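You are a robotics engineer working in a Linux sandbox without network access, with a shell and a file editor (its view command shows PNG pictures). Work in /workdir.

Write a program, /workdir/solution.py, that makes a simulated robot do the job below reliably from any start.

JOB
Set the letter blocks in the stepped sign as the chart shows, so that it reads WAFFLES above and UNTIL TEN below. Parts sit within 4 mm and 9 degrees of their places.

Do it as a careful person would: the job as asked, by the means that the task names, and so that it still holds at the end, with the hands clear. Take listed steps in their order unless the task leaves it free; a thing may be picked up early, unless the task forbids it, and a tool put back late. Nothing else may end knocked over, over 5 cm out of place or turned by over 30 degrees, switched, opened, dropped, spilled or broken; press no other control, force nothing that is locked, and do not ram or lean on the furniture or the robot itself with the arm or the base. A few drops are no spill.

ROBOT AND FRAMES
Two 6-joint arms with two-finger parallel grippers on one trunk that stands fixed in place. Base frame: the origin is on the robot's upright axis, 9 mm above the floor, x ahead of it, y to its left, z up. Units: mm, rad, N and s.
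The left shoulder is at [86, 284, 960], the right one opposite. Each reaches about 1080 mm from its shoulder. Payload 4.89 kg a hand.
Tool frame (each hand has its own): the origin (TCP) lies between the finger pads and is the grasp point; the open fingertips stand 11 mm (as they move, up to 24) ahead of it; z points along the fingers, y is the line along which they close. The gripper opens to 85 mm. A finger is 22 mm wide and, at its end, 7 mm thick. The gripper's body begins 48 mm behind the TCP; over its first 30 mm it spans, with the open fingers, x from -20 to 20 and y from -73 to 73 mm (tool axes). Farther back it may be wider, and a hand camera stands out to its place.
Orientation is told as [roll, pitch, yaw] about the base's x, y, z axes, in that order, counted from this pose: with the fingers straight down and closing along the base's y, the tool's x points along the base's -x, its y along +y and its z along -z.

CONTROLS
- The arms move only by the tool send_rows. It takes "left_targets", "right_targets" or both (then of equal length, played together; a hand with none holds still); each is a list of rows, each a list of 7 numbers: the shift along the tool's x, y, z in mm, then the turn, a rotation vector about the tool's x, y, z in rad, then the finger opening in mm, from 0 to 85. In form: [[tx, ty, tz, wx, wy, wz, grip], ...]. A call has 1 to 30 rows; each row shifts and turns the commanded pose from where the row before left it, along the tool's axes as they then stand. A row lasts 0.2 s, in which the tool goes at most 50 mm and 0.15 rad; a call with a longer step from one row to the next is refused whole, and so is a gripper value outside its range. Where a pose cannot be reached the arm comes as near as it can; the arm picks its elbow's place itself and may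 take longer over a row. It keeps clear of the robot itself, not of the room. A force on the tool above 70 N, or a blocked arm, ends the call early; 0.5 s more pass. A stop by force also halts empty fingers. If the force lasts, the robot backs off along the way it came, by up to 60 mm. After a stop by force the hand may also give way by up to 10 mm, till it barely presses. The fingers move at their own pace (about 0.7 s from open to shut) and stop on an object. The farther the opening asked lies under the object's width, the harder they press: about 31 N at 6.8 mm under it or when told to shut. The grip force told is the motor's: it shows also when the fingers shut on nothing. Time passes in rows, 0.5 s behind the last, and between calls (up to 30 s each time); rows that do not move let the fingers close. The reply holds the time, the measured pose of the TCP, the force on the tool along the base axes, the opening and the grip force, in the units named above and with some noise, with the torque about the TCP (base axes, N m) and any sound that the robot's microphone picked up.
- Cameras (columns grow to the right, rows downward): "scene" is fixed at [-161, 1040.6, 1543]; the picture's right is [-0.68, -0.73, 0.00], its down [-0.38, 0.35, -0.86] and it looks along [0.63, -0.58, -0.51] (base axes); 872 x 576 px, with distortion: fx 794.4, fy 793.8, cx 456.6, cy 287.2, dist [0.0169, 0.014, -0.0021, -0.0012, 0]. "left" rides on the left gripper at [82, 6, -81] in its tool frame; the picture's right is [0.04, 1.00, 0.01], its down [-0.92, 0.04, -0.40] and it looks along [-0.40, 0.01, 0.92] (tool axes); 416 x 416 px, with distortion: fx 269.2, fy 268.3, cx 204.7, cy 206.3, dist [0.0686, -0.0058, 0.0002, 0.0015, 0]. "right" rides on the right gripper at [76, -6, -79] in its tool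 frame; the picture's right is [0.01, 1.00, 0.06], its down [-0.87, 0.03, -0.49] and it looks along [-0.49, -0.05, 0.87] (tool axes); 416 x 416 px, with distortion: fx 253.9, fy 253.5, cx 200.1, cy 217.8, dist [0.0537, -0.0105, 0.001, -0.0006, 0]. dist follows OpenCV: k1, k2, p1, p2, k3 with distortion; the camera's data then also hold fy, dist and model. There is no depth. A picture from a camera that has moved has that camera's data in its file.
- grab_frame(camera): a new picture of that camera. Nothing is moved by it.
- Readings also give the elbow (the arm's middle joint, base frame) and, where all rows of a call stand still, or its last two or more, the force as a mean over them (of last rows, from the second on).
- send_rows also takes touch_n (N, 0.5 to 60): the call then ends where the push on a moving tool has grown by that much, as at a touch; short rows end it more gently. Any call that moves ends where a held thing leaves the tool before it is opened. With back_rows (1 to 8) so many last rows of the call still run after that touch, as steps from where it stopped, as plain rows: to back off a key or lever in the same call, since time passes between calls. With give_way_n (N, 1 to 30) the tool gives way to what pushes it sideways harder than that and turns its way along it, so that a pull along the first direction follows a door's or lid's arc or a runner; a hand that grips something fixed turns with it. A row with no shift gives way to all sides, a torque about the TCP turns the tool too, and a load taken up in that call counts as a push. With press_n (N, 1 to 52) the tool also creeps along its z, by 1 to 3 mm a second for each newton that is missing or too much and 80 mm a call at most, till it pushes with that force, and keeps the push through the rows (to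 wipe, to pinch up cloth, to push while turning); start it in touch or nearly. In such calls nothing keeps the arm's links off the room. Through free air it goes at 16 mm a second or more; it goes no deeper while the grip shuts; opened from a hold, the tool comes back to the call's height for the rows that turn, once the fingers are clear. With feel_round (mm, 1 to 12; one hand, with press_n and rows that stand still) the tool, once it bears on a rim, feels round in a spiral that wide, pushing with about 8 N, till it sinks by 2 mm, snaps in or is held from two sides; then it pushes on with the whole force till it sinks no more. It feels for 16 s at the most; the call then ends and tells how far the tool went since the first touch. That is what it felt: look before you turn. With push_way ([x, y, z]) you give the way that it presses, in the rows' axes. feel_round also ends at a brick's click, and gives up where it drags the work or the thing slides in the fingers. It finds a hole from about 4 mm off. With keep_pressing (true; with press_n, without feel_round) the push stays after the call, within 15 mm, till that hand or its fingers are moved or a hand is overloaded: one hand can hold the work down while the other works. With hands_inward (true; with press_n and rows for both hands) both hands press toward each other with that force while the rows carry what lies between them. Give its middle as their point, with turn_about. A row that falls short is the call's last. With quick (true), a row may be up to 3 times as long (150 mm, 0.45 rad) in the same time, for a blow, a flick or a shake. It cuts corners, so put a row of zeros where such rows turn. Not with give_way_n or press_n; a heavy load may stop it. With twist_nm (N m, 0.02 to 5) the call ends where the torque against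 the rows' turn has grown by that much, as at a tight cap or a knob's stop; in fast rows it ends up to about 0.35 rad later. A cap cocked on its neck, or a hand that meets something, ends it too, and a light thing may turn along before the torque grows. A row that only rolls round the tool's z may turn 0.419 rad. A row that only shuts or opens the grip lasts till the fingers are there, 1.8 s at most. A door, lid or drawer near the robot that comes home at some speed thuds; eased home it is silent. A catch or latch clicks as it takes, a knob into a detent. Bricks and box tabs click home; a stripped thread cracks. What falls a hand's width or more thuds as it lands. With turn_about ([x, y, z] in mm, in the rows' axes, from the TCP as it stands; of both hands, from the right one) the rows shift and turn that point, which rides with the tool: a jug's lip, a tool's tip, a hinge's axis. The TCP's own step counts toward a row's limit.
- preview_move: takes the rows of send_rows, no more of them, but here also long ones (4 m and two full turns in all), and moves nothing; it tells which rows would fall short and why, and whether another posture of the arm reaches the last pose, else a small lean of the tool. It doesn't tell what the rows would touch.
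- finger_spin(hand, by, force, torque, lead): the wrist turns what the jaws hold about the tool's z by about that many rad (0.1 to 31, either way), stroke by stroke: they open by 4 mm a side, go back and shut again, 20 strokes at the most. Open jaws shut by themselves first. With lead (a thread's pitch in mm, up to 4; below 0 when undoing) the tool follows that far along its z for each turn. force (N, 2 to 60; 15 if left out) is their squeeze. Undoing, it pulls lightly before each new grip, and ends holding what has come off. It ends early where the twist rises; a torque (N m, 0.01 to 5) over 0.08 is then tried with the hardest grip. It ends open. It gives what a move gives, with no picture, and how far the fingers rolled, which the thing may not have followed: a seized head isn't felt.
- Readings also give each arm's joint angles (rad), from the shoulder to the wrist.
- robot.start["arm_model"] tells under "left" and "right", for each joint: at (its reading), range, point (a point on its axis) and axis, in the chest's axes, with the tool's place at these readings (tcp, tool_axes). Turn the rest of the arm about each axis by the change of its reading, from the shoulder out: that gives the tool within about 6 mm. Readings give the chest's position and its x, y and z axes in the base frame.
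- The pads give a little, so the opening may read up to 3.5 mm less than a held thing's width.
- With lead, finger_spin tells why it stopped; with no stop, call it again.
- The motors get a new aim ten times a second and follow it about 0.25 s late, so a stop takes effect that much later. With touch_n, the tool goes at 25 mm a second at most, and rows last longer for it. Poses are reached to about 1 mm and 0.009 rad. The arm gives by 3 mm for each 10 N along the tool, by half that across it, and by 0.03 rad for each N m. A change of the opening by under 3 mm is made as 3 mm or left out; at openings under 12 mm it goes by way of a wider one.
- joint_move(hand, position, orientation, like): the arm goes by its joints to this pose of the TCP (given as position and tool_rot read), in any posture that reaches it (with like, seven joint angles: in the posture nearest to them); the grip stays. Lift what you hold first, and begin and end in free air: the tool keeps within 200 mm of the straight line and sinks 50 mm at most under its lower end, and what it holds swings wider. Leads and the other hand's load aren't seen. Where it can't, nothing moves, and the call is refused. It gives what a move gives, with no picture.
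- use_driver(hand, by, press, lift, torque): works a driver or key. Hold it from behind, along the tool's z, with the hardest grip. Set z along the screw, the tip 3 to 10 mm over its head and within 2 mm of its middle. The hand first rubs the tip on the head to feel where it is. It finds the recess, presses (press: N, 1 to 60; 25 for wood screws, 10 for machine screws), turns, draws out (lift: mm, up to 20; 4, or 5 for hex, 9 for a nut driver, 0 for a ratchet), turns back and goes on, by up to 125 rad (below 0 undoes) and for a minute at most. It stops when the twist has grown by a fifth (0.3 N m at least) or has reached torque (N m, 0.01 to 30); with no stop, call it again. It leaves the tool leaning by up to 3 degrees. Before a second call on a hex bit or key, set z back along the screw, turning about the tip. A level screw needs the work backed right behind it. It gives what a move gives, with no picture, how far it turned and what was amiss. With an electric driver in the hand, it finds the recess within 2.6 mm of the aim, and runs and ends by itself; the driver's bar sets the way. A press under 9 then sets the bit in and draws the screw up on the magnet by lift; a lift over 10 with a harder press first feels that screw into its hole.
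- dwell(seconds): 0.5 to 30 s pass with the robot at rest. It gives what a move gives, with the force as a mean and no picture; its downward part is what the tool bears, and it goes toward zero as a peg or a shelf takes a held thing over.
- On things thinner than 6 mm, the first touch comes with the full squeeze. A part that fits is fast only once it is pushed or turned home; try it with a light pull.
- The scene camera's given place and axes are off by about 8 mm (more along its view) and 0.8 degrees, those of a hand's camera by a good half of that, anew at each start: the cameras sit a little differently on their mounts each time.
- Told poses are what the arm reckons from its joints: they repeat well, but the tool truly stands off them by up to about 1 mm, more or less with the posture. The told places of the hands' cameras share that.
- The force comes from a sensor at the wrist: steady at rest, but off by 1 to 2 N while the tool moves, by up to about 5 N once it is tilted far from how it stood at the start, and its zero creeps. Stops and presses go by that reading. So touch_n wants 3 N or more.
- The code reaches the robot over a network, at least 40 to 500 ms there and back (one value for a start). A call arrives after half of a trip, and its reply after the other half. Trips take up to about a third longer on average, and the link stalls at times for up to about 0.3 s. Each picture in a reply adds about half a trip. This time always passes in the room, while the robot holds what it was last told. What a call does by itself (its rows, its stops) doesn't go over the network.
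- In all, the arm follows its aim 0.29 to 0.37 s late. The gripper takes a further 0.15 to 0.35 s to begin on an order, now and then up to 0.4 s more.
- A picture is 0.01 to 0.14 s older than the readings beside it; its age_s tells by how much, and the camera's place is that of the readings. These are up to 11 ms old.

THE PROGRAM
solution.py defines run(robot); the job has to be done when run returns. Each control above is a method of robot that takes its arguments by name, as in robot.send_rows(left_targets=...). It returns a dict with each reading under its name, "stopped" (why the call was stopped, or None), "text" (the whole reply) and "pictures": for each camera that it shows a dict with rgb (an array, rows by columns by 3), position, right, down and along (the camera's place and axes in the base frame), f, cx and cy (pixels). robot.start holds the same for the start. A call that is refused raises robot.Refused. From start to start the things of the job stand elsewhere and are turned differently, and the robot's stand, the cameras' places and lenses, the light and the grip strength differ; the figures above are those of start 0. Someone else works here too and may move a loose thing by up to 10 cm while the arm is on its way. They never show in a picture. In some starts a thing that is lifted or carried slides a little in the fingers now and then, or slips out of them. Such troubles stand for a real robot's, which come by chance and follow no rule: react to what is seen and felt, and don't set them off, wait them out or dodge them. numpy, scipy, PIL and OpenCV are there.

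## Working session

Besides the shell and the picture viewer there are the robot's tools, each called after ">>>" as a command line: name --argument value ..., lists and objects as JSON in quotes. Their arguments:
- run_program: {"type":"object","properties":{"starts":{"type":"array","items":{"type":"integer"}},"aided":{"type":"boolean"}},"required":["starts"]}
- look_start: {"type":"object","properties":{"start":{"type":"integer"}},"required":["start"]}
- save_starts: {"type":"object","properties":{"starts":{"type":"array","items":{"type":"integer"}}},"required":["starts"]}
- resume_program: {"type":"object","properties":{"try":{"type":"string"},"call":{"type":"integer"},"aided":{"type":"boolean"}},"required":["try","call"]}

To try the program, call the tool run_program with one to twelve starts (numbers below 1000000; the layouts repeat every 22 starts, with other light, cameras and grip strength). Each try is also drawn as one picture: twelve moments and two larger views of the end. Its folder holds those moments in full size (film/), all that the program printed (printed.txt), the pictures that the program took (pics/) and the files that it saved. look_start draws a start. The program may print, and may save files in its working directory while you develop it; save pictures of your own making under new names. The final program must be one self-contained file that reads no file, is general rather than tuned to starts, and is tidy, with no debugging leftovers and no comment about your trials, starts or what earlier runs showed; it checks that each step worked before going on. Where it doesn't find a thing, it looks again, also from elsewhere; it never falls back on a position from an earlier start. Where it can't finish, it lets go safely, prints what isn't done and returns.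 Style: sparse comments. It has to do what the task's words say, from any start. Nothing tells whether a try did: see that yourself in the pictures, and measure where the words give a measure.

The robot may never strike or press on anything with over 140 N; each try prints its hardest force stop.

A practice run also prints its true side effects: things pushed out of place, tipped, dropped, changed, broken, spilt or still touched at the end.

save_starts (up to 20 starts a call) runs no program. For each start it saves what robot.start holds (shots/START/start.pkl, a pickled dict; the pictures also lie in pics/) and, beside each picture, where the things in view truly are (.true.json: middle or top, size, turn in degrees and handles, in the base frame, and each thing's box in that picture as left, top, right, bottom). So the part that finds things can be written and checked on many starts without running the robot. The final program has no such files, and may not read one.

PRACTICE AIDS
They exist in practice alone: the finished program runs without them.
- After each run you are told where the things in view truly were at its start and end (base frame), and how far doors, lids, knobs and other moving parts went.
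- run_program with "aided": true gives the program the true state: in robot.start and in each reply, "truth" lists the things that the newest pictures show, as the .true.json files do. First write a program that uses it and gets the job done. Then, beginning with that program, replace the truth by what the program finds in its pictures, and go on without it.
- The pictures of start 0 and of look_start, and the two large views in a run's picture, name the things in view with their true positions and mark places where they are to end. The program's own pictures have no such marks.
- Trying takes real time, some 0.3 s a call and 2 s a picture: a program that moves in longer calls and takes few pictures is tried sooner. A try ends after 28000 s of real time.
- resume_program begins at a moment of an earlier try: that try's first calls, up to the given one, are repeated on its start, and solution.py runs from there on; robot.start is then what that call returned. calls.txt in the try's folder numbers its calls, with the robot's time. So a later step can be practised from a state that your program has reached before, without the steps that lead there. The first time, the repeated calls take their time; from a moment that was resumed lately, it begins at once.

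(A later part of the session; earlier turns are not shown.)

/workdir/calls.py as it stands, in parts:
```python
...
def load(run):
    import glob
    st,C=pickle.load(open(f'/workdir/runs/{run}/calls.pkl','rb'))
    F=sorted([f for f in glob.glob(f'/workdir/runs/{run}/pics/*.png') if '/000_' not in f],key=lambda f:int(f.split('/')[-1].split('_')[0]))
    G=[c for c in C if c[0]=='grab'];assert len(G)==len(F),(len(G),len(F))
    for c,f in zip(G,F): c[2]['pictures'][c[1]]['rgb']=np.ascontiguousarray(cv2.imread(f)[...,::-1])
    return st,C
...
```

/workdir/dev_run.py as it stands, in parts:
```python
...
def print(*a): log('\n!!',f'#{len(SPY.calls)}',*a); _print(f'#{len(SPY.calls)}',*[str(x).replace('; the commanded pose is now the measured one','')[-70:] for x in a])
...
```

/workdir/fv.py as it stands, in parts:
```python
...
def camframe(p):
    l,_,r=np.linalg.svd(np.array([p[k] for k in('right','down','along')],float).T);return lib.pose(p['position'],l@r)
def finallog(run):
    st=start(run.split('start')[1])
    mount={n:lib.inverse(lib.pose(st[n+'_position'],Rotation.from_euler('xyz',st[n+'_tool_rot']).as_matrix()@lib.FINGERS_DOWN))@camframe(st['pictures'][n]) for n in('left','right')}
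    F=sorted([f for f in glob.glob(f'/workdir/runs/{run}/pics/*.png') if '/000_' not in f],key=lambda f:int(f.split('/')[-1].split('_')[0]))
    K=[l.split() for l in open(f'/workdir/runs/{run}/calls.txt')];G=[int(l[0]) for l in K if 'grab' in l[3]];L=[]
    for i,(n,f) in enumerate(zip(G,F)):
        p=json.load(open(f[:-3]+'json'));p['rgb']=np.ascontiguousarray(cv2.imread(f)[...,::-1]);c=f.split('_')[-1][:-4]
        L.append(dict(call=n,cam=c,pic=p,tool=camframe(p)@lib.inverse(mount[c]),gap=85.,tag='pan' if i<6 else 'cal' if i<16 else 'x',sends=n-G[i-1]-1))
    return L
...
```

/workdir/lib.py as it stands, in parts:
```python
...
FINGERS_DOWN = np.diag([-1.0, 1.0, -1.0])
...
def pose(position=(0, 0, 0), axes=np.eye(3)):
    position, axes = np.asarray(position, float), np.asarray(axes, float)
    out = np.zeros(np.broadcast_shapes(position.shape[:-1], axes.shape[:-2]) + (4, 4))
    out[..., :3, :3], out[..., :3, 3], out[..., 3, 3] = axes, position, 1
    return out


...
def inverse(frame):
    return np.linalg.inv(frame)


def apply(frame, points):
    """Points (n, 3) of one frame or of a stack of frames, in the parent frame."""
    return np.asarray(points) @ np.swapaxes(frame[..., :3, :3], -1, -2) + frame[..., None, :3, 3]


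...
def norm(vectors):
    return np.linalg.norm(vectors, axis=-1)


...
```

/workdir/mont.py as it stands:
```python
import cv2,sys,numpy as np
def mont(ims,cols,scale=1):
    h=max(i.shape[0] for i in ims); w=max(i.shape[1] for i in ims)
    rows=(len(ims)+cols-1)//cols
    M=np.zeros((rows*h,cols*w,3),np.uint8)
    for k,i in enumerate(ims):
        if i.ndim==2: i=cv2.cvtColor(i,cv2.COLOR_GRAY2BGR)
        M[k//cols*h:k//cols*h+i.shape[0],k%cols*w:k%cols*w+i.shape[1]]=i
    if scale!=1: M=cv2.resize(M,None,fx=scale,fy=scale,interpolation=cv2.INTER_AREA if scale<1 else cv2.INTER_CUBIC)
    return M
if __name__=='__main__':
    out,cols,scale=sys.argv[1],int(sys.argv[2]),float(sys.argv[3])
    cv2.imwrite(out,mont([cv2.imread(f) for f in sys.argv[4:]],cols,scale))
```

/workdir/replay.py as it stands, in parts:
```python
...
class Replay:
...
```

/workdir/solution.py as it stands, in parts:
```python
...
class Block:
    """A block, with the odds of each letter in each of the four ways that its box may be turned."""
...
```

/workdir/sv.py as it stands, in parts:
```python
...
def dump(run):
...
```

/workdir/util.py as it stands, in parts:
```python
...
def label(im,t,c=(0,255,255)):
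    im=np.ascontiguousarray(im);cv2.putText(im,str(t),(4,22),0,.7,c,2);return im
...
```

View /workdir/tmp/m.png

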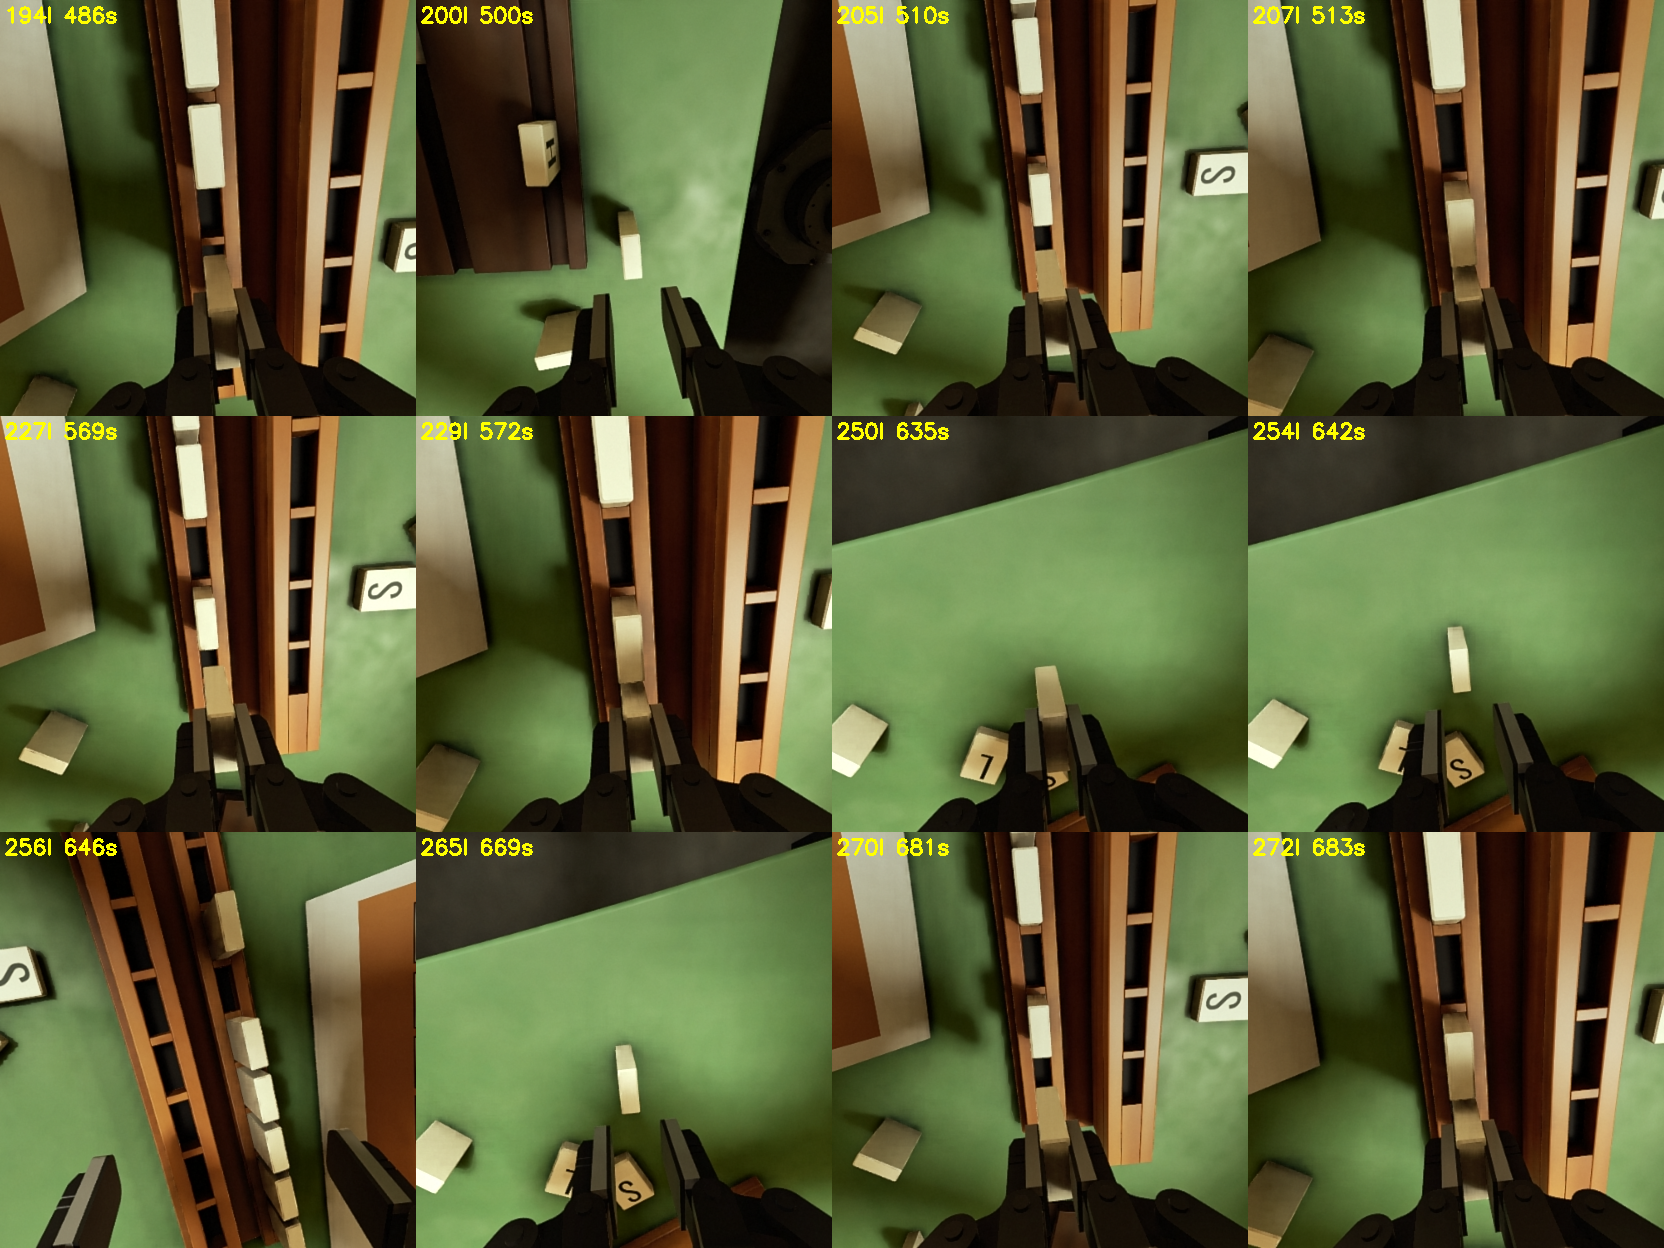

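```bash
cd /workdir; cat > zoom.py <<'E'
import sys,glob,json
from util import *
run=sys.argv[1]
F={int(f.split('/')[-1].split('_')[0]):f for f in glob.glob(f'runs/{run}/pics/*.png') if '/000_' not in f}
G=[int(l.split()[0]) for l in open(f'runs/{run}/calls.txt') if 'grab' in l];F=dict(zip(G,[F[n] for n in sorted(F)]))
N=[int(x) for x in sys.argv[2].split(',')]
ims=[label(cv2.resize((255*(cv2.imread(F[n])[150:400,160:280]/255.)**0.6).astype(np.uint8),None,fx=3,fy=3,interpolation=cv2.INTER_CUBIC),str(n)) for n in N]
cv2.imwrite('tmp/m.png',np.hstack(ims))
for n in N:
    j=json.load(open(F[n].replace('.png','.json')));print(n,{k:j[k] for k in j if k in('position','along','down')})
E
python3 zoom.py 033_start2022 194,207,229,250,272; cat fv.py
```

```text
194 {'position': [957.5, 191.8, 898.6], 'down': [-0.3641, 0.8632, 0.3497], 'along': [-0.1957, 0.2961, -0.9348]}
207 {'position': [940.8, 222.5, 898.5], 'down': [-0.3602, 0.8651, 0.3492], 'along': [-0.1947, 0.2963, -0.9351]}
229 {'position': [939.6, 226.4, 897.7], 'down': [-0.3647, 0.8619, 0.3522], 'along': [-0.1959, 0.2987, -0.934]}
250 {'position': [603.0, 209.1, 931.6], 'down': [0.9316, -0.0863, 0.353], 'along': [0.3572, 0.0387, -0.9332]}
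272 {'position': [941.4, 227.5, 897.5], 'down': [-0.3594, 0.8635, 0.3537], 'along': [-0.2066, 0.296, -0.9326]}
"""views of a final-build run, rebuilt from its pictures"""
import glob,json
from util import *
import lib
from scipy.spatial.transform import Rotation
def camframe(p):
    l,_,r=np.linalg.svd(np.array([p[k] for k in('right','down','along')],float).T);return lib.pose(p['position'],l@r)
def finallog(run):
    st=start(run.split('start')[1])
    mount={n:lib.inverse(lib.pose(st[n+'_position'],Rotation.from_euler('xyz',st[n+'_tool_rot']).as_matrix()@lib.FINGERS_DOWN))@camframe(st['pictures'][n]) for n in('left','right')}
    F=sorted([f for f in glob.glob(f'/workdir/runs/{run}/pics/*.png') if '/000_' not in f],key=lambda f:int(f.split('/')[-1].split('_')[0]))
    K=[l.split() for l in open(f'/workdir/runs/{run}/calls.txt')];G=[int(l[0]) for l in K if 'grab' in l[3]];L=[]
    for i,(n,f) in enumerate(zip(G,F)):
        p=json.load(open(f[:-3]+'json'));p['rgb']=np.ascontiguousarray(cv2.imread(f)[...,::-1]);c=f.split('_')[-1][:-4]
        L.append(dict(call=n,cam=c,pic=p,tool=camframe(p)@lib.inverse(mount[c]),gap=85.,tag='pan' if i<6 else 'cal' if i<16 else 'x',sends=n-G[i-1]-1))
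    return L
def scene(L):
    V,C=views(L[:16]);table=lib.Table(V[:6],740);chart=lib.Chart(V[:6],table);s=lib.Sign.find(V[:6],table,chart.boxes());s=lib.Sign.find(V[6:7],table,chart.boxes()) or s
    for k in (7,8,9,11,12,13,16,16): s.calibrate(V[6:k])
    for v in V: v.refresh()
    s.state=lib.Sign.counted_off(lib.Sign.scorer(V,chart.boxes()),s.state)
    table=lib.Table(V,s.state[2]);return C,table,lib.Chart(V,table),s
```

View /workdir/tmp/m.png

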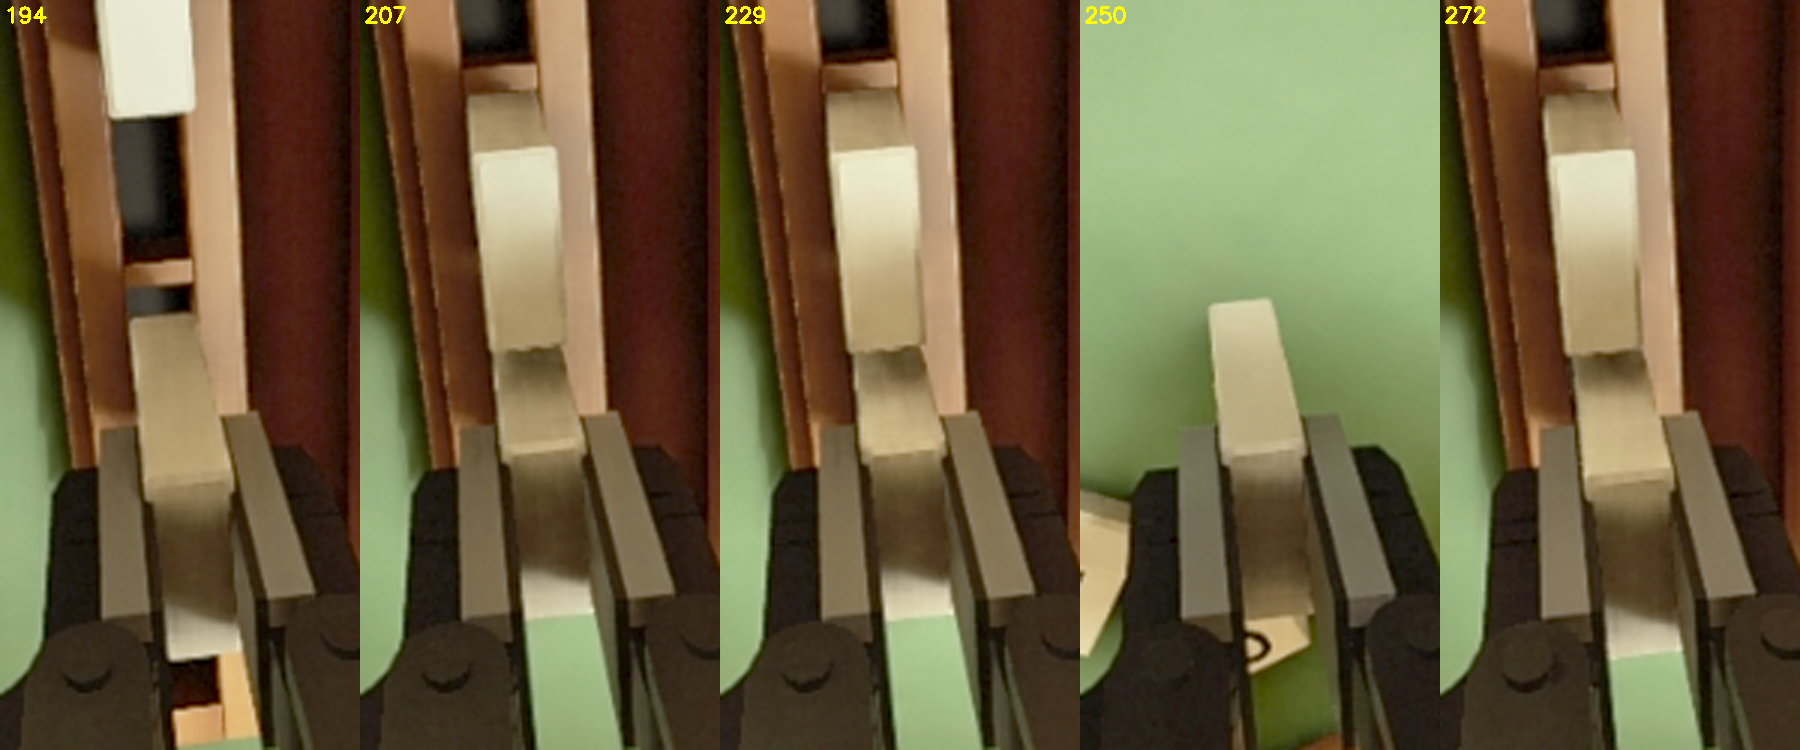

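```bash
cd /workdir; ls *.py | tr '\n' ' '; echo; cat util.py; cat dev_spy.py; ls runs/*/calls.pkl | wc -l; ls runs/*/calls.pkl | cut -d/ -f2 | tr '\n' ' '; ls t_held* 2>/dev/null; df -h . | tail -1
```

```text
build.py calls.py cmpc.py dev_drop.py dev_elbow.py dev_elbow2.py dev_fine.py dev_run.py dev_sign.py dev_spy.py dev_stop.py dev_survey.py dev_tol.py dev_twist.py e1.py e10.py e11.py e12.py e2.py e3.py e4.py e5.py e6.py e7.py e8.py e9.py ed.py final.py final_run.py fp.py fv.py lg2.py lib.py lib_old.py mk_ask.py mk_cal.py mk_cal2.py mont.py moves.py pans.py prep.py reach.py replay.py scene.py sn.py snap.py snap2.py snap3.py solution.py stub.py sv.py t1.py t_again.py t_ask.py t_ask2.py t_ba.py t_back.py t_back2.py t_bad.py t_blocks.py t_cal.py t_cal2.py t_cal3.py t_cal4.py t_cal5.py t_chart.py t_cmd.py t_col.py t_col2.py t_crop.py t_det.py t_drag.py t_drop.py t_find2.py t_font.py t_held.py t_held2.py t_held3.py t_held4.py t_heldcol.py t_ins.py t_map.py t_mc.py t_mc2.py t_mom.py t_pix.py t_plan.py t_prof.py t_r14.py t_rack.py t_read.py t_room.py t_route.py t_self.py t_shape.py t_show.py t_sight.py t_sign0.py t_sup.py t_surv.py t_table.py t_track.py t_trk.py t_trk2.py t_trk3.py t_trk4.py t_unread.py t_why.py t_x.py t_y.py util.py zoom.py 
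import pickle,cv2,numpy as np
from reach import truth
from mont import mont
def proj(p,P):
    R=np.array([p['right'],p['down'],p['along']]);q=(np.asarray(P,float)-p['position'])@R.T
    z=np.maximum(q[...,2],1);x=q[...,0]/z;y=q[...,1]/z;r=x*x+y*y
    k1,k2,p1,p2,k3=p['dist'];r=np.minimum(r,2);k=1+k1*r+k2*r*r
    return np.stack([p['cx']+p['f']*(x*k+2*p1*x*y+p2*(r+2*x*x)),p['cy']+p['fy']*(y*k+p1*(r+2*y*y)+2*p2*x*y)],-1)
def start(s): return pickle.load(open(f'/workdir/shots/{s}/start.pkl','rb'))
def ortho(p,z,res=4,x=(1500,-100),y=(1300,-900)):
    X,Y=np.meshgrid(np.arange(x[0],x[1],-res),np.arange(y[0],y[1],-res),indexing='ij')
    uv=proj(p,np.stack([X,Y,X*0+z],-1)).astype(np.float32)
    return cv2.remap(p['rgb'][...,::-1],uv[...,0],uv[...,1],cv2.INTER_LINEAR)
def log(run): return pickle.load(open(f'/workdir/runs/{run}/log.pkl','rb'))
def label(im,t,c=(0,255,255)):
    im=np.ascontiguousarray(im);cv2.putText(im,str(t),(4,22),0,.7,c,2);return im
def views(L):
    import lib
    C={'left':lib.Camera(),'right':lib.Camera()}
    V=[lib.View(l['pic'],C[l['cam']],l['tool'],l['gap']) for l in L]
    for v,l in zip(V,L): v.tag=l['tag'];v.name=l['cam']
    for c in C.values():
        c.learn_colours([v for v in V if v.camera is c and v.tag in('','pan','cal')])
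    for v in V: v.refresh()
    return V,C
np.set_printoptions(precision=3, suppress=True, linewidth=200)
import pickle, time, traceback, sys
np.set_printoptions(precision=2, suppress=True, linewidth=200)
def bare(r):
    r=dict(r); r['pictures']={k:{a:b for a,b in p.items() if a!='rgb'} for k,p in r.get('pictures',{}).items()}; return r
class Spy:
    def __init__(s, robot):
        s.r=robot; s.start=robot.start; s.Refused=robot.Refused; s.calls=[]; s.last=robot.start
    def send_rows(s, **k):
        s.last=s.r.send_rows(**k); s.calls.append(('send',k,bare(s.last)))
        if 'short' in s.last['text']: print('SHORT',len(s.calls),[l for l in s.last['text'].split('\n') if 'short' in l])
        return s.last
    def grab_frame(s, camera):
        r=s.r.grab_frame(camera=camera); s.calls.append(('grab',camera,bare(r))); return r
    def save(s):
        if type(s.r).__name__!='Replay': pickle.dump((bare(s.start),s.calls),open('calls.pkl','wb'))
59
011_start6 012_start6 013_start1 013_start12 013_start14 013_start6 015_start110 015_start111 015_start112 015_start113 015_start114 015_start115 015_start116 015_start117 015_start118 015_start119 015_start124 016_start113 016_start115 016_start124 019_start125 020_start123 020_start125 020_start126 020_start127 020_start128 020_start129 020_start130 020_start131 021_start132 021_start134 021_start135 021_start136 021_start139 021_start145 022_start156 022_start157 023_start140 023_start141 023_start142 023_start143 024_start144 024_start148 024_start153 024_start156 025_start146 025_start170 025_start175 025_start178 026_start158 026_start160 026_start161 029_start2009 031_start2004 031_start2009 031_start2010 031_start2011 031_start2012 031_start2013 t_held.py
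t_held2.py
t_held3.py
t_held4.py
t_heldcol.py
/dev/vda        252G  7.3G   74G   9% /
```

```bash
cd /workdir; cat replay.py | head -60; cat dev_run.py; cat lg2.py; cat t_find2.py | head -40
```

```text
"""replay a recorded run through a solution file: python3 replay.py RUN [own]"""
import sys,importlib.util
from calls import *
class End(BaseException): pass
class Replay:
    class Refused(Exception): pass
    def __init__(s,run,stop=None): s.start,s.C=load(run);s.i=0;s.stop=stop or len(s.C)
    def nxt(s,kind):
        if s.i>=s.stop: raise End('end')
        c=s.C[s.i];s.i+=1
        if c[0]!=kind: raise End(f'diverged at {s.i}')
        return c
    def send_rows(s,**k):
        c=s.nxt('send')
        for n in k:
            if 'targets' in n and (n not in c[1] or np.shape(k[n])!=np.shape(c[1][n]) or np.abs(np.subtract(k[n],c[1][n])).max()>3): raise End(f'rows differ at {s.i}')
        return c[2]
    def grab_frame(s,camera): return s.nxt('grab')[2]
def replay(run,stop=None,own=True):
    spec=importlib.util.spec_from_file_location('sol',f'/workdir/runs/{run}/solution.py' if own else '/workdir/solution.py');m=importlib.util.module_from_spec(spec);spec.loader.exec_module(m)
    import os;os.chdir('/workdir/tmp')
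    try: m.run(Replay(run,stop))
    except End as e: print(e)
    os.chdir('/workdir')
    return m
LOG=[]
def log(*a): LOG.append(' '.join(map(str,a))+' ')
_print=print
def print(*a): log('\n!!',f'#{len(SPY.calls)}',*a); _print(f'#{len(SPY.calls)}',*[str(x).replace('; the commanded pose is now the measured one','')[-70:] for x in a])
class Done(BaseException): pass
def surveyed(j):
    def b(o,drop=()): return {k:v for k,v in o.__dict__.items() if k not in drop}
    if type(SPY.r).__name__!='Replay':
        pickle.dump(dict(table=b(j.table),chart=b(j.chart,['views']),sign=j.sign.state,racks=[(r.frame,r.half) for r in j.racks],blocks=[(x.frame,x.size,x.odds) for x in j.loose]),open('scene.pkl','wb'))
    HOOK(j)
def HOOK(j): pass
def run(robot):
    global SPY,job
    SPY=Spy(robot)
    try:
        job=Job(SPY); job.work(); job.withdraw()
        print('open',job.open_pockets(),'cpu',round(time.process_time()))
    except Done: pass
    except Exception: traceback.print_exc(file=sys.stdout)
    SPY.save(); open('log.txt','w').write(''.join(LOG)+'\n')
import sys,re
L=open(f'/workdir/runs/{sys.argv[1]}/log.txt').read().split('\n')
a=int(sys.argv[2]) if len(sys.argv)>2 else 0;b=int(sys.argv[3]) if len(sys.argv)>3 else 1e9;w=int(sys.argv[4]) if len(sys.argv)>4 else 170
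n=0;plain=[]
for l in L:
    m=re.search(r'#(\d+)',l); n=int(m.group(1)) if m else n
    if not a<=n<=b: continue
    l=re.sub(r'held \[[^]]*\] [-0-9.]*','h',l).replace('np.int64','')
    def ask(m):
        s=[float(x) for x in m.group(3).split()]
        return 'A('+','.join(m.group(1).replace('.','').split())+f' {max(s,default=0):.2f})'
    l=re.sub(r'askew \[([^]]*)\] \[([^]]*)\] \[([^]]*)\]',ask,l);l=re.sub(r'sign 0\.[6-9]\d ','',l).replace('Setback: ','')
    l=re.sub(r'( \.\d\d){3,}',' …',l)
    m=re.match(r'#\d+ (\w+) . c[\d.]+ w\d+ t\d+ tw[-\d.]+ (F|\[[^]]*\]) see [\d. ]+h [\d.]+ (in -?[01]\.\d ok 0\.[6-9]\d|cov 0 down -?[012]\.\d see [\d.]+ [\d.]+ 0\.[6-9]\d) $',l)
    if m: plain.append(m.group(1).replace('None','?')+('!' if 'ok' in l else ''));continue
    if plain: print(' '.join(plain));plain=[]
    print(l[:w])
if plain: print(' '.join(plain))
from fv import *
from lib import *
import sys,lib_old
lib.log=lambda *a:None
for f in sorted(glob.glob('cal/0*.pkl'))[int(sys.argv[1])::2]:
    D=pickle.load(open(f,'rb'));V,C=views(D['L'][:30]);s=Sign(D['S']['sign']);W=[v for v in V if v.tag=='cal'];s.calibrate(W);s.calibrate(W)
    for v in V: v.refresh()
    table=Table(V[:16],s.state[2]);chart=Chart(V[:16],table);racks=[Box(*r) for r in D['S']['racks']];sp=table.spots(5,12);sp=sp[chart.boxes()[1].distance(sp)>3]
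    T=np.array([t['centre'] for t in D['truth'] if 'block' in t['name']]);out=[]
    for m in (lib_old,lib):
        ev=m.Evidence(V,table,chart,s,racks);B=ev.find(sp,[]);P=np.array([b.centre for b in B]);d=norm(T[:,None]-P);S=[ev.outlined(b,B) for b in B]
        out.append(f"{len(B)} {d.min(1).max():.1f} {np.median(S):.2f} {min(S):.2f} "+','.join('%.0f'%(b.centre[2]-table.height-b.size[2]/2) for b,x in zip(B,d.min(0)) if x>4))
    print(f[13:-4],' | '.join(dict.fromkeys(out)),end=';  ',flush=True)
```

>>> save_starts --starts '[2014,2015,2016,2017,2018,2019,2020,2021,2022,2023,2024]'

```text
shots/2014: start.pkl, pics/000_scene.true.json, pics/000_right.true.json, pics/000_left.true.json
shots/2015: start.pkl, pics/000_scene.true.json, pics/000_right.true.json, pics/000_left.true.json
shots/2016: start.pkl, pics/000_scene.true.json, pics/000_right.true.json, pics/000_left.true.json
shots/2017: start.pkl, pics/000_scene.true.json, pics/000_right.true.json, pics/000_left.true.json
shots/2018: start.pkl, pics/000_scene.true.json, pics/000_right.true.json, pics/000_left.true.json
shots/2019: start.pkl, pics/000_scene.true.json, pics/000_right.true.json, pics/000_left.true.json
shots/2020: start.pkl, pics/000_scene.true.json, pics/000_right.true.json, pics/000_left.true.json
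shots/2021: start.pkl, pics/000_scene.true.json, pics/000_right.true.json, pics/000_left.true.json
shots/2022: start.pkl, pics/000_scene.true.json, pics/000_right.true.json, pics/000_left.true.json
shots/2023: start.pkl, pics/000_scene.true.json, pics/000_right.true.json, pics/000_left.true.json
shots/2024: start.pkl, pics/000_scene.true.json, pics/000_right.true.json, pics/000_left.true.json
```

```bash
cd /workdir; cp -r src src_bak_033; cp solution.py solution_033.py; cat calls.py; cat t_held4.py; cat mk_cal2.py; ls cal | tr '\n' ' '; python3 - <<'E'
import pickle
S,C=pickle.load(open('/workdir/runs/031_start2010/calls.pkl','rb'))
for i in range(150,162):
    c=C[i];print(i+1,c[0],[k for k in c[1]] if c[0]=='send' else c[1],c[2].get('left_finger_gap'),len(c[2].get('truth',[])))
c=[c for c in C[150:] if c[0]=='grab'][0]
print(c[2].keys());print(c[2]['truth'][:2])
E
```

```text
import sys,pickle
from util import *
def load(run):
    import glob
    st,C=pickle.load(open(f'/workdir/runs/{run}/calls.pkl','rb'))
    F=sorted([f for f in glob.glob(f'/workdir/runs/{run}/pics/*.png') if '/000_' not in f],key=lambda f:int(f.split('/')[-1].split('_')[0]))
    G=[c for c in C if c[0]=='grab'];assert len(G)==len(F),(len(G),len(F))
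    for c,f in zip(G,F): c[2]['pictures'][c[1]]['rgb']=np.ascontiguousarray(cv2.imread(f)[...,::-1])
    return st,C
if __name__=='__main__':
    st,C=load(sys.argv[1]);a,b=int(sys.argv[2]),int(sys.argv[3]);ims=[]
    for i,(k,arg,r) in list(enumerate(C,1))[a-1:b]:
        if k=='grab': ims.append(label(r['pictures'][arg]['rgb'][...,::-1],f'{i}{arg[0]}'));
        if len(sys.argv)>4: continue
        if k=='grab': print(i,'grab',arg);continue
        n='left' if 'left_targets' in arg else 'right';R=np.array(arg[n+'_targets'])
        print(i,n[0],len(R),R[:,:3].sum(0).round(2),R[-1,6].round(),{k:v for k,v in arg.items() if 'targ' not in k} or '',r['time'],np.array(r[n+'_position']),np.array(r[n+'_tool_rot']),np.array(r[n+'_contact_force']),r[n+'_finger_gap'],(r['stopped'] or '')[:70])
    if ims: cv2.imwrite('tmp/m.png',mont(ims,min(len(ims),4 if len(ims)<13 else 6),2 if len(ims)<3 else 1 if len(ims)<13 else .7))
from sn import *
R=[]
for r,C,d in each(['held']):
    j=build(d);v=view_of(j,C,d['view']);f=v.tool@inverse(d['grip']);b=Block(f,d['size']);t=truth_at(C,d['view'][0],'block',b.centre);A=f[:3,:3]
    e0=(f[:3,3]-t['centre'])@A
    b.held(v,d['grip'],d['view'][3]);e1=(b.centre-t['centre'])@A
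    R.append((*e0,*e1))
    if max(norm(e1),norm(e0))>2.2: print(r[-3:],d['i'],'eye',b.box.local(v.eye).round(),'up',A[2].round(),'prior',e0,'new',e1,{k:t[k] for k in t if k not in('name','centre','size','box','yaw')})
R=np.array(R);print(len(R),np.percentile(abs(R),[50,90],axis=0).round(2))
"""per view: linearised sign-edge measurement"""
from util import *
from lib import *
import lib,sys,glob,os
lib.log=lambda *a:None
for f in sorted(glob.glob('cal/0*.pkl')):
    run=f[4:-4]
    if os.path.exists(f'cal/m{run}.pkl'): continue
    D=pickle.load(open(f,'rb'));L=[l for l in D['L'] if l['tag']!='cover'];V,C=views(L);t=D['truth'][0]
    st=pickle.load(open(f'runs/{run}/calls.pkl','rb'))[0]
    K={n:Kinematics(st['arm_model'][n],np.array(st['chest position'])) for n in C}
    true=np.array([*t['centre'][:2],np.mean([b['foot_top_z'][0] for b in D['truth'][:1]]+[t['centre'][2]-31*t['size'][0]/360,t['foot_top_z'][1]-62*t['size'][0]/360]),np.radians(t['yaw']),t['size'][0]/360]);true[3]+=2*np.pi*round((D['S']['sign'][3]-true[3])/2/np.pi)
    s=Sign(D['S']['sign']);W=[v for v in V if v.tag=='cal'];g=s.calibrate(W);g=s.calibrate(W);M=[]
    for v in g:
        fr=v.frame.copy();x=np.zeros(6)
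        for reach in (3,2,2):
            v.frame=fr@Camera.mount(x);e=s.edges(v,reach,(),scaled(s.state))
            x=least_squares(lambda x:np.r_[e.residuals(scaled(s.state),fr@Camera.mount(x),.3*reach),x/[10,10,10,.05,.05,.05]],x,x_scale='jac').x
        M.append(dict(name=v.name,told=v.told,tool=v.tool,points=e.points,normals=e.normals,weights=e.weights,found=e.found,focal=v.focal,centre=v.centre,dist=v.dist,q=K[v.name].solve(v.tool)[0],rms=np.median(abs(e.misfit(scaled(s.state),fr@Camera.mount(x))))))
    mv={n:np.ptp([(inverse(v.tool)@v.told)[:3,3] for v in V if v.name==n],axis=0).max() for n in C}
    print(run[9:],len(M),'%.1f %.1f'%tuple(mv.values()),'%.2f'%np.median([m['rms'] for m in M]),end='; ')
    pickle.dump(dict(M=M,true=true,state=s.state,K={n:k.__dict__ for n,k in K.items()}),open(f'cal/m{run}.pkl','wb'))
019_start125.pkl 020_start123.pkl 020_start125.pkl 020_start126.pkl 020_start127.pkl 020_start128.pkl 020_start129.pkl 020_start130.pkl 020_start131.pkl 021_start132.pkl 021_start134.pkl 021_start135.pkl 021_start136.pkl 021_start139.pkl 021_start145.pkl 022_start156.pkl 022_start157.pkl 023_start140.pkl 023_start141.pkl 023_start142.pkl 023_start143.pkl 024_start144.pkl 024_start148.pkl 024_start153.pkl 024_start156.pkl 025_start146.pkl 025_start170.pkl 025_start175.pkl 025_start178.pkl 026_start158.pkl 026_start160.pkl 026_start161.pkl 029_start2009.pkl 031_start2004.pkl 031_start2009.pkl 031_start2010.pkl 031_start2011.pkl 031_start2012.pkl 031_start2013.pkl m019_start125.pkl m020_start123.pkl m020_start125.pkl m020_start126.pkl m020_start127.pkl m020_start128.pkl m020_start129.pkl m020_start130.pkl m020_start131.pkl m021_start132.pkl m021_start134.pkl m021_start135.pkl m021_start136.pkl m021_start139.pkl m021_start145.pkl m022_start156.pkl m022_start157.pkl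 m023_start140.pkl m023_start141.pkl m023_start142.pkl m023_start143.pkl m024_start144.pkl m024_start148.pkl m024_start153.pkl m024_start156.pkl m025_start146.pkl m025_start170.pkl m025_start175.pkl m025_start178.pkl m026_start158.pkl m026_start160.pkl m026_start161.pkl m029_start2009.pkl 151 send ['left_targets'] 11.2 16
152 send ['left_targets'] 11.2 16
153 send ['left_targets'] 11.2 16
154 grab left None 16
155 send ['left_targets', 'touch_n'] 11.2 16
156 grab left None 16
157 send ['left_targets', 'touch_n'] 11.2 16
158 send ['left_targets'] 22.4 16
159 send ['left_targets'] 22.4 16
160 grab left None 16
161 send ['left_targets'] 22.4 16
162 grab left None 16
dict_keys(['stopped', 'text', 'taken', 'truth', 'pictures'])
[{'name': 'stepped sign', 'centre': [693.0, 419.0, 763.0], 'size': [335.0, 93.0, 58.0], 'yaw': -34.0, 'tilt': 0, 'foot_top_z': [734.0, 792.0]}, {'name': 'letter n block', 'centre': [796.0, 319.0, 769.0], 'size': [30.0, 11.0, 45.0], 'yaw': -34.0, 'tilt': 0, 'foot_top_z': [747.0, 792.0]}]
```

```bash
cd /workdir; cat > t_slide.py <<'E'
import glob,pickle,numpy as np
from lib import *
np.set_printoptions(precision=1,suppress=True,linewidth=200)
def tool(r,n): return pose(r[n+'_position'],Rotation.from_euler('xyz',r[n+'_tool_rot']).as_matrix()@FINGERS_DOWN)
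tot=0
for f in sorted(glob.glob('runs/*/calls.pkl')):
    S,C=pickle.load(open(f,'rb'));hold={};last=S
    for i,(k,a,r) in enumerate(C,1):
        if k=='send': last=r
        if 'truth' not in r: continue
        for n in('left','right'):
            if k=='send' and n+'_targets' in a:
                shut=a[n+'_targets'][-1][6]==0 and r[n+'_finger_gap']>5
                if shut and n not in hold: hold[n]=[]
                if not shut and n in hold:
                    H=hold.pop(n);tot+=1
                    if len(H)>1:
                        P=np.array([h[1] for h in H]);g=[j for j,h in enumerate(H) if h[2]]
                        if g and norm(P[g[-1]]-P[0])>2.3: print(f[5:-10],[(h[0],*(h[1]-P[0]).round().astype(int).tolist(),h[3]) for h in H[:7]],'down',H[0][4])
            if n in hold and (k=='send' or a==n):
                T=tool(last,n);B=[t for t in r['truth'] if 'block' in t['name']]
                if B:
                    t=min(B,key=lambda t:norm(np.array(t['centre'])-T[:3,3]));p=apply(inverse(T),[t['centre']])[0]
                    if norm(p)<50: hold[n].append((i,p,k=='grab',t['tilt'],-T[2,:3]))
print(tot)
E
python3 t_slide.py
```

```text
013_start12 [(256, 0, 0, 0, 0), (257, 0, 0, 2, 0), (258, 1, 0, 3, 0), (259, 1, 0, 3, 0), (260, 0, -1, 2, 1), (261, 0, -1, 2, 1), (262, 0, 0, 2, 1)] down [ 0.1 -0.   1. ]
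013_start12 [(307, 0, 0, 0, 90), (308, -1, 0, 0, 90), (309, 1, 0, 4, 90), (310, 0, 0, 4, 90), (311, 0, 0, 4, 90), (312, 0, 0, 4, 90)] down [-0.9  0.   0.5]
013_start14 [(348, 0, 0, 0, 0), (349, 1, 0, 0, 0), (350, 1, 1, 4, 1), (351, 1, 1, 4, 1), (352, 1, -1, 5, 1)] down [-0. -0.  1.]
016_start115 [(77, 0, 0, 0, 0), (78, 1, 1, 0, 0), (79, 2, 1, 0, 0), (80, 2, 1, 0, 0), (81, 2, 2, 0, 0), (82, 2, 2, 0, 0), (83, 2, 2, 0, 0)] down [0. 0. 1.]
016_start115 [(90, 0, 0, 0, 1), (91, 0, 0, 0, 1), (92, -2, 1, 0, 0), (93, -2, 1, 0, 0), (94, -2, 1, 0, 0), (95, -2, 1, 0, 0), (96, -3, 1, 0, 0)] down [-0. -0.  1.]
016_start115 [(300, 0, 0, 0, 0), (301, 1, 1, 0, 0), (302, -1, 3, 1, 0), (303, -1, 2, 1, 0), (304, -1, 2, 1, 0), (305, -1, 2, 1, 0)] down [ 0.6 -0.   0.8]
020_start123 [(150, 0, 0, 0, 0), (151, 0, 0, 1, 0), (152, 3, 0, 3, 2), (153, 3, 0, 3, 2), (154, 2, 0, 3, 2), (155, 3, 0, 3, 2), (156, 3, 0, 3, 2)] down [0.6 0.  0.8]
020_start123 [(209, 0, 0, 0, 0), (210, 0, 0, 0, 0), (211, 1, 0, 3, 1), (212, 2, 0, 3, 1), (213, 2, 0, 3, 1), (214, 2, 0, 2, 1), (215, 2, 0, 2, 1)] down [ 0.6 -0.   0.8]
020_start123 [(693, 0, 0, 0, 0), (694, 1, -1, 0, 0), (695, 0, -1, 4, 0), (696, 0, -1, 4, 0), (697, 0, -1, 5, 0), (698, 0, -1, 5, 0), (699, 0, 0, 4, 1)] down [-0.1 -0.   1. ]
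021_start145 [(178, 0, 0, 0, 0), (179, 0, 0, 0, 0), (180, -1, 0, 3, 1), (181, -1, 0, 3, 1), (182, -1, 0, 4, 1), (183, -1, 0, 4, 1), (184, 0, 1, 3, 2)] down [0.1 0.  1. ]
021_start145 [(288, 0, 0, 0, 0), (289, 0, 0, 4, 0), (290, -1, 0, 4, 1), (291, -1, 0, 4, 1), (292, -1, 0, 4, 0), (293, -1, 0, 4, 0), (294, -1, 1, 4, 0)] down [0. 0. 1.]
021_start145 [(407, 0, 0, 0, 90), (408, -1, 0, 1, 90), (409, 4, 0, 4, 178), (410, 4, 0, 4, 178), (411, 4, 0, 3, 177)] down [-0.7 -0.   0.7]
022_start156 [(256, 0, 0, 0, 1), (257, 0, 0, 3, 1), (258, 0, 0, 2, 0), (259, 0, 0, 2, 0), (260, 0, 0, 3, 1), (261, 0, 0, 3, 1), (262, 0, 0, 3, 1)] down [-0.3  0.   1. ]
022_start156 [(513, 0, 0, 0, 1), (514, 0, 0, 0, 0), (515, 2, 1, 4, 2), (516, 1, 1, 4, 2), (517, 2, 1, 4, 2)] down [0.4 0.  0.9]
023_start141 [(244, 0, 0, 0, 0), (245, 0, 0, 0, 0), (246, 0, -1, 1, 0), (247, 0, -1, 0, 0), (248, -1, 0, 4, 1), (249, -1, 0, 4, 1), (250, 0, -1, 4, 1)] down [0. 0. 1.]
023_start143 [(76, 0, 0, 0, 0), (77, 0, 0, -1, 0), (78, 1, 0, 3, 0), (79, 0, 1, 3, 0), (80, 0, 0, 4, 0), (81, 0, 0, 3, 0), (82, 0, 0, 3, 0)] down [-0.  0.  1.]
024_start144 [(187, 0, 0, 0, 0), (188, 0, 0, -1, 0), (189, 1, 0, 3, 2), (190, 1, 0, 3, 2), (191, 0, 0, 3, 2), (192, 0, 0, 3, 2), (193, 1, 0, 3, 2)] down [ 0.3 -0.   1. ]
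024_start144 [(1475, 0, 0, 0, 90), (1476, 2, 1, 2, 85), (1477, 0, 1, 6, 7), (1478, 0, 1, 6, 7), (1479, 0, 1, 6, 7)] down [ 0.6 -0.   0.8]
024_start153 [(1474, 0, 0, 0, 0), (1475, -21, 9, 10, 90), (1476, -20, 8, 11, 89), (1477, -20, 8, 11, 89), (1478, -21, 7, 11, 89)] down [0.1 0.1 1. ]
024_start156 [(661, 0, 0, 0, 90), (662, 1, 0, 0, 87), (663, 2, 0, 2, 5), (664, 2, 0, 2, 5), (665, 2, 0, 2, 5), (666, 2, 0, 2, 6)] down [ 0.6 -0.   0.8]
024_start156 [(1021, 0, 0, 0, 1), (1022, 0, 0, 1, 0), (1023, 0, -1, 4, 0), (1024, 0, -1, 4, 0), (1025, 1, -1, 4, 0), (1026, 1, -1, 4, 0), (1027, 1, 0, 3, 0)] down [0. 0. 1.]
025_start170 [(243, 0, 0, 0, 90), (244, -1, -1, 0, 90), (245, 4, -1, 2, 3), (246, 4, -1, 2, 3), (247, 4, -1, 2, 3)] down [-0.6  0.   0.8]
025_start170 [(291, 0, 0, 0, 0), (292, 0, 0, 1, 0), (293, 0, 0, 2, 0), (294, 0, 0, 2, 0), (295, -1, -1, 3, 0), (296, -1, -1, 3, 0), (297, 0, -1, 2, 0)] down [-0.  0.  1.]
025_start170 [(532, 0, 0, 0, 0), (533, 0, -1, 0, 0), (534, -1, 0, 4, 0), (535, -1, 0, 4, 0), (536, -1, 0, 4, 0), (537, -1, 0, 4, 0), (538, -1, 0, 4, 0)] down [ 0. -0.  1.]
025_start170 [(547, 0, 0, 0, 0), (548, 0, 0, 0, 0), (549, 0, 0, 4, 0), (550, 0, -1, 4, 0), (551, 0, -1, 4, 0), (552, 0, 0, 5, 0), (553, 0, 0, 5, 0)] down [0. 0. 1.]
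025_start175 [(795, 0, 0, 0, 180), (796, 0, 0, 0, 180), (797, 0, 0, 2, 87), (798, 0, 0, 2, 87), (799, 1, 0, 2, 87)] down [ 0.5 -0.   0.9]
025_start178 [(531, 0, 0, 0, 90), (532, 0, 1, -1, 90), (533, 3, 1, 0, 0), (534, 2, 0, 0, 0), (535, 2, 0, 0, 0), (536, 3, 1, 0, 0)] down [ 0.5 -0.   0.9]
025_start178 [(717, 0, 0, 0, 90), (718, 0, 0, -1, 90), (719, 2, 0, 2, 177), (720, 2, 0, 2, 177), (721, 2, -1, 1, 177)] down [0.6 0.  0.8]
025_start178 [(730, 0, 0, 0, 180), (731, 0, 0, 1, 180), (732, 2, -1, 3, 88), (733, 2, -1, 3, 88), (734, 1, -1, 3, 88)] down [0.5 0.  0.9]
031_start2004 [(152, 0, 0, 0, 0), (153, 0, 0, 0, 0), (154, 2, 1, 0, 0), (155, 2, 1, 0, 0), (156, 2, 1, 0, 0), (157, 2, 1, 1, 0), (158, 2, 1, 1, 0)] down [-0.1 -0.   1. ]
031_start2004 [(235, 0, 0, 0, 0), (236, 0, 0, 0, 0), (237, 1, 2, 0, 1), (238, 1, 2, 0, 1), (239, 2, 1, 0, 1), (240, 2, 1, 1, 1), (241, 2, 2, 1, 0)] down [-0. -0.  1.]
031_start2004 [(329, 0, 0, 0, 0), (330, 0, 0, 1, 0), (331, 0, 0, 4, 0), (332, -1, 0, 4, 0), (333, -1, 0, 5, 0), (334, -1, 0, 5, 0), (335, 0, 0, 5, 0)] down [-0.  0.  1.]
031_start2009 [(250, 0, 0, 0, 0), (251, 0, 0, 0, 0), (252, 0, -1, 3, 0), (253, 0, -1, 3, 0), (254, -1, -1, 3, 0), (255, -1, -1, 2, 0), (256, -1, 0, 4, 0)] down [ 0. -0.  1.]
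031_start2009 [(290, 0, 0, 0, 0), (291, 0, 0, 0, 0), (292, 0, 0, 3, 0), (293, 0, 0, 3, 0), (294, 1, 1, 4, 0)] down [-0. -0.  1.]
031_start2009 [(301, 0, 0, 0, 0), (302, 0, 0, 1, 0), (303, 1, -1, 0, 0), (304, 1, -1, 0, 0), (305, 2, -2, 0, 0), (306, 2, -2, 0, 0), (307, 1, -1, 1, 0)] down [-0.  0.  1.]
031_start2010 [(86, 0, 0, 0, 0), (87, 0, 0, -1, 0), (88, 2, 1, 1, 0), (89, 2, 1, 1, 0), (90, 1, 1, 1, 0), (91, 1, 1, 2, 0), (92, 1, 1, 2, 0)] down [0. 0. 1.]
031_start2010 [(231, 0, 0, 0, 0), (232, 0, -1, 3, 0), (233, 0, -1, 4, 0), (234, 0, -1, 4, 0), (235, 0, -1, 3, 0), (236, 0, -1, 3, 0), (237, -1, -1, 3, 0)] down [-0. -0.  1.]
031_start2013 [(218, 0, 0, 0, 0), (219, 1, 0, 4, 4), (220, 2, 1, 4, 4), (221, 2, 1, 4, 4), (222, 1, 0, 4, 4)] down [ 0.4 -0.   0.9]
1091
```

```bash
cd /workdir; mkdir -p held; cat > mk_held.py <<'E'
import sys,os,importlib.util,io,contextlib
from replay import *
for run in sys.argv[1:]:
    spec=importlib.util.spec_from_file_location('sol',f'/workdir/runs/{run}/solution.py');m=importlib.util.module_from_spec(spec);spec.loader.exec_module(m)
    R=Replay(run,620);out=[];old=m.Block.held
    def held(self,view,grip,gap):
        r=R.C[R.i-1][2]
        out.append(dict(i=R.i,pic=list(r['pictures'].values())[0],tool=view.tool.copy(),corr=view.camera.correction.copy(),colours=(view.camera.table,view.camera.white),grip=grip.copy(),gap=gap,size=self.size,truth=r.get('truth'),before=[(c[2].get('truth'),{k:v for k,v in c[2].items() if k.endswith(('_position','_tool_rot'))}) for c in R.C[R.i-4:R.i-1]],cam=R.C[R.i-1][1]))
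        return old(self,view,grip,gap)
    m.Block.held=held
    os.chdir('/workdir/tmp')
    with contextlib.redirect_stdout(io.StringIO()):
        try: m.run(R);e='done'
        except End as x: e=x
    os.chdir('/workdir');pickle.dump(out,open(f'held/{run}.pkl','wb'));print(run,len(out),e,flush=True)
E
(OMP_NUM_THREADS=1 python3 mk_held.py 031_start2004 031_start2010 031_start2013 025_start170 020_start123 023_start143 > tmp/h0.txt 2>&1 &
OMP_NUM_THREADS=1 python3 mk_held.py 031_start2009 031_start2011 031_start2012 021_start145 022_start156 023_start141 > tmp/h1.txt 2>&1 & wait); cat tmp/h0.txt tmp/h1.txt
```

```text
Still running in the background as job /tmp/bash_jobs.1000/d7eae1f3495a (pid 12235).
```

```bash
cd /workdir; cat tmp/h0.txt tmp/h1.txt
```

```text
031_start2004 23 done
031_start2010 16 done
031_start2013 18 done
025_start170 24 end
020_start123 31 end
031_start2009 17 done
031_start2011 15 done
031_start2012 18 done
021_start145 26 done
022_start156 26 end
023_start141 15 done
```

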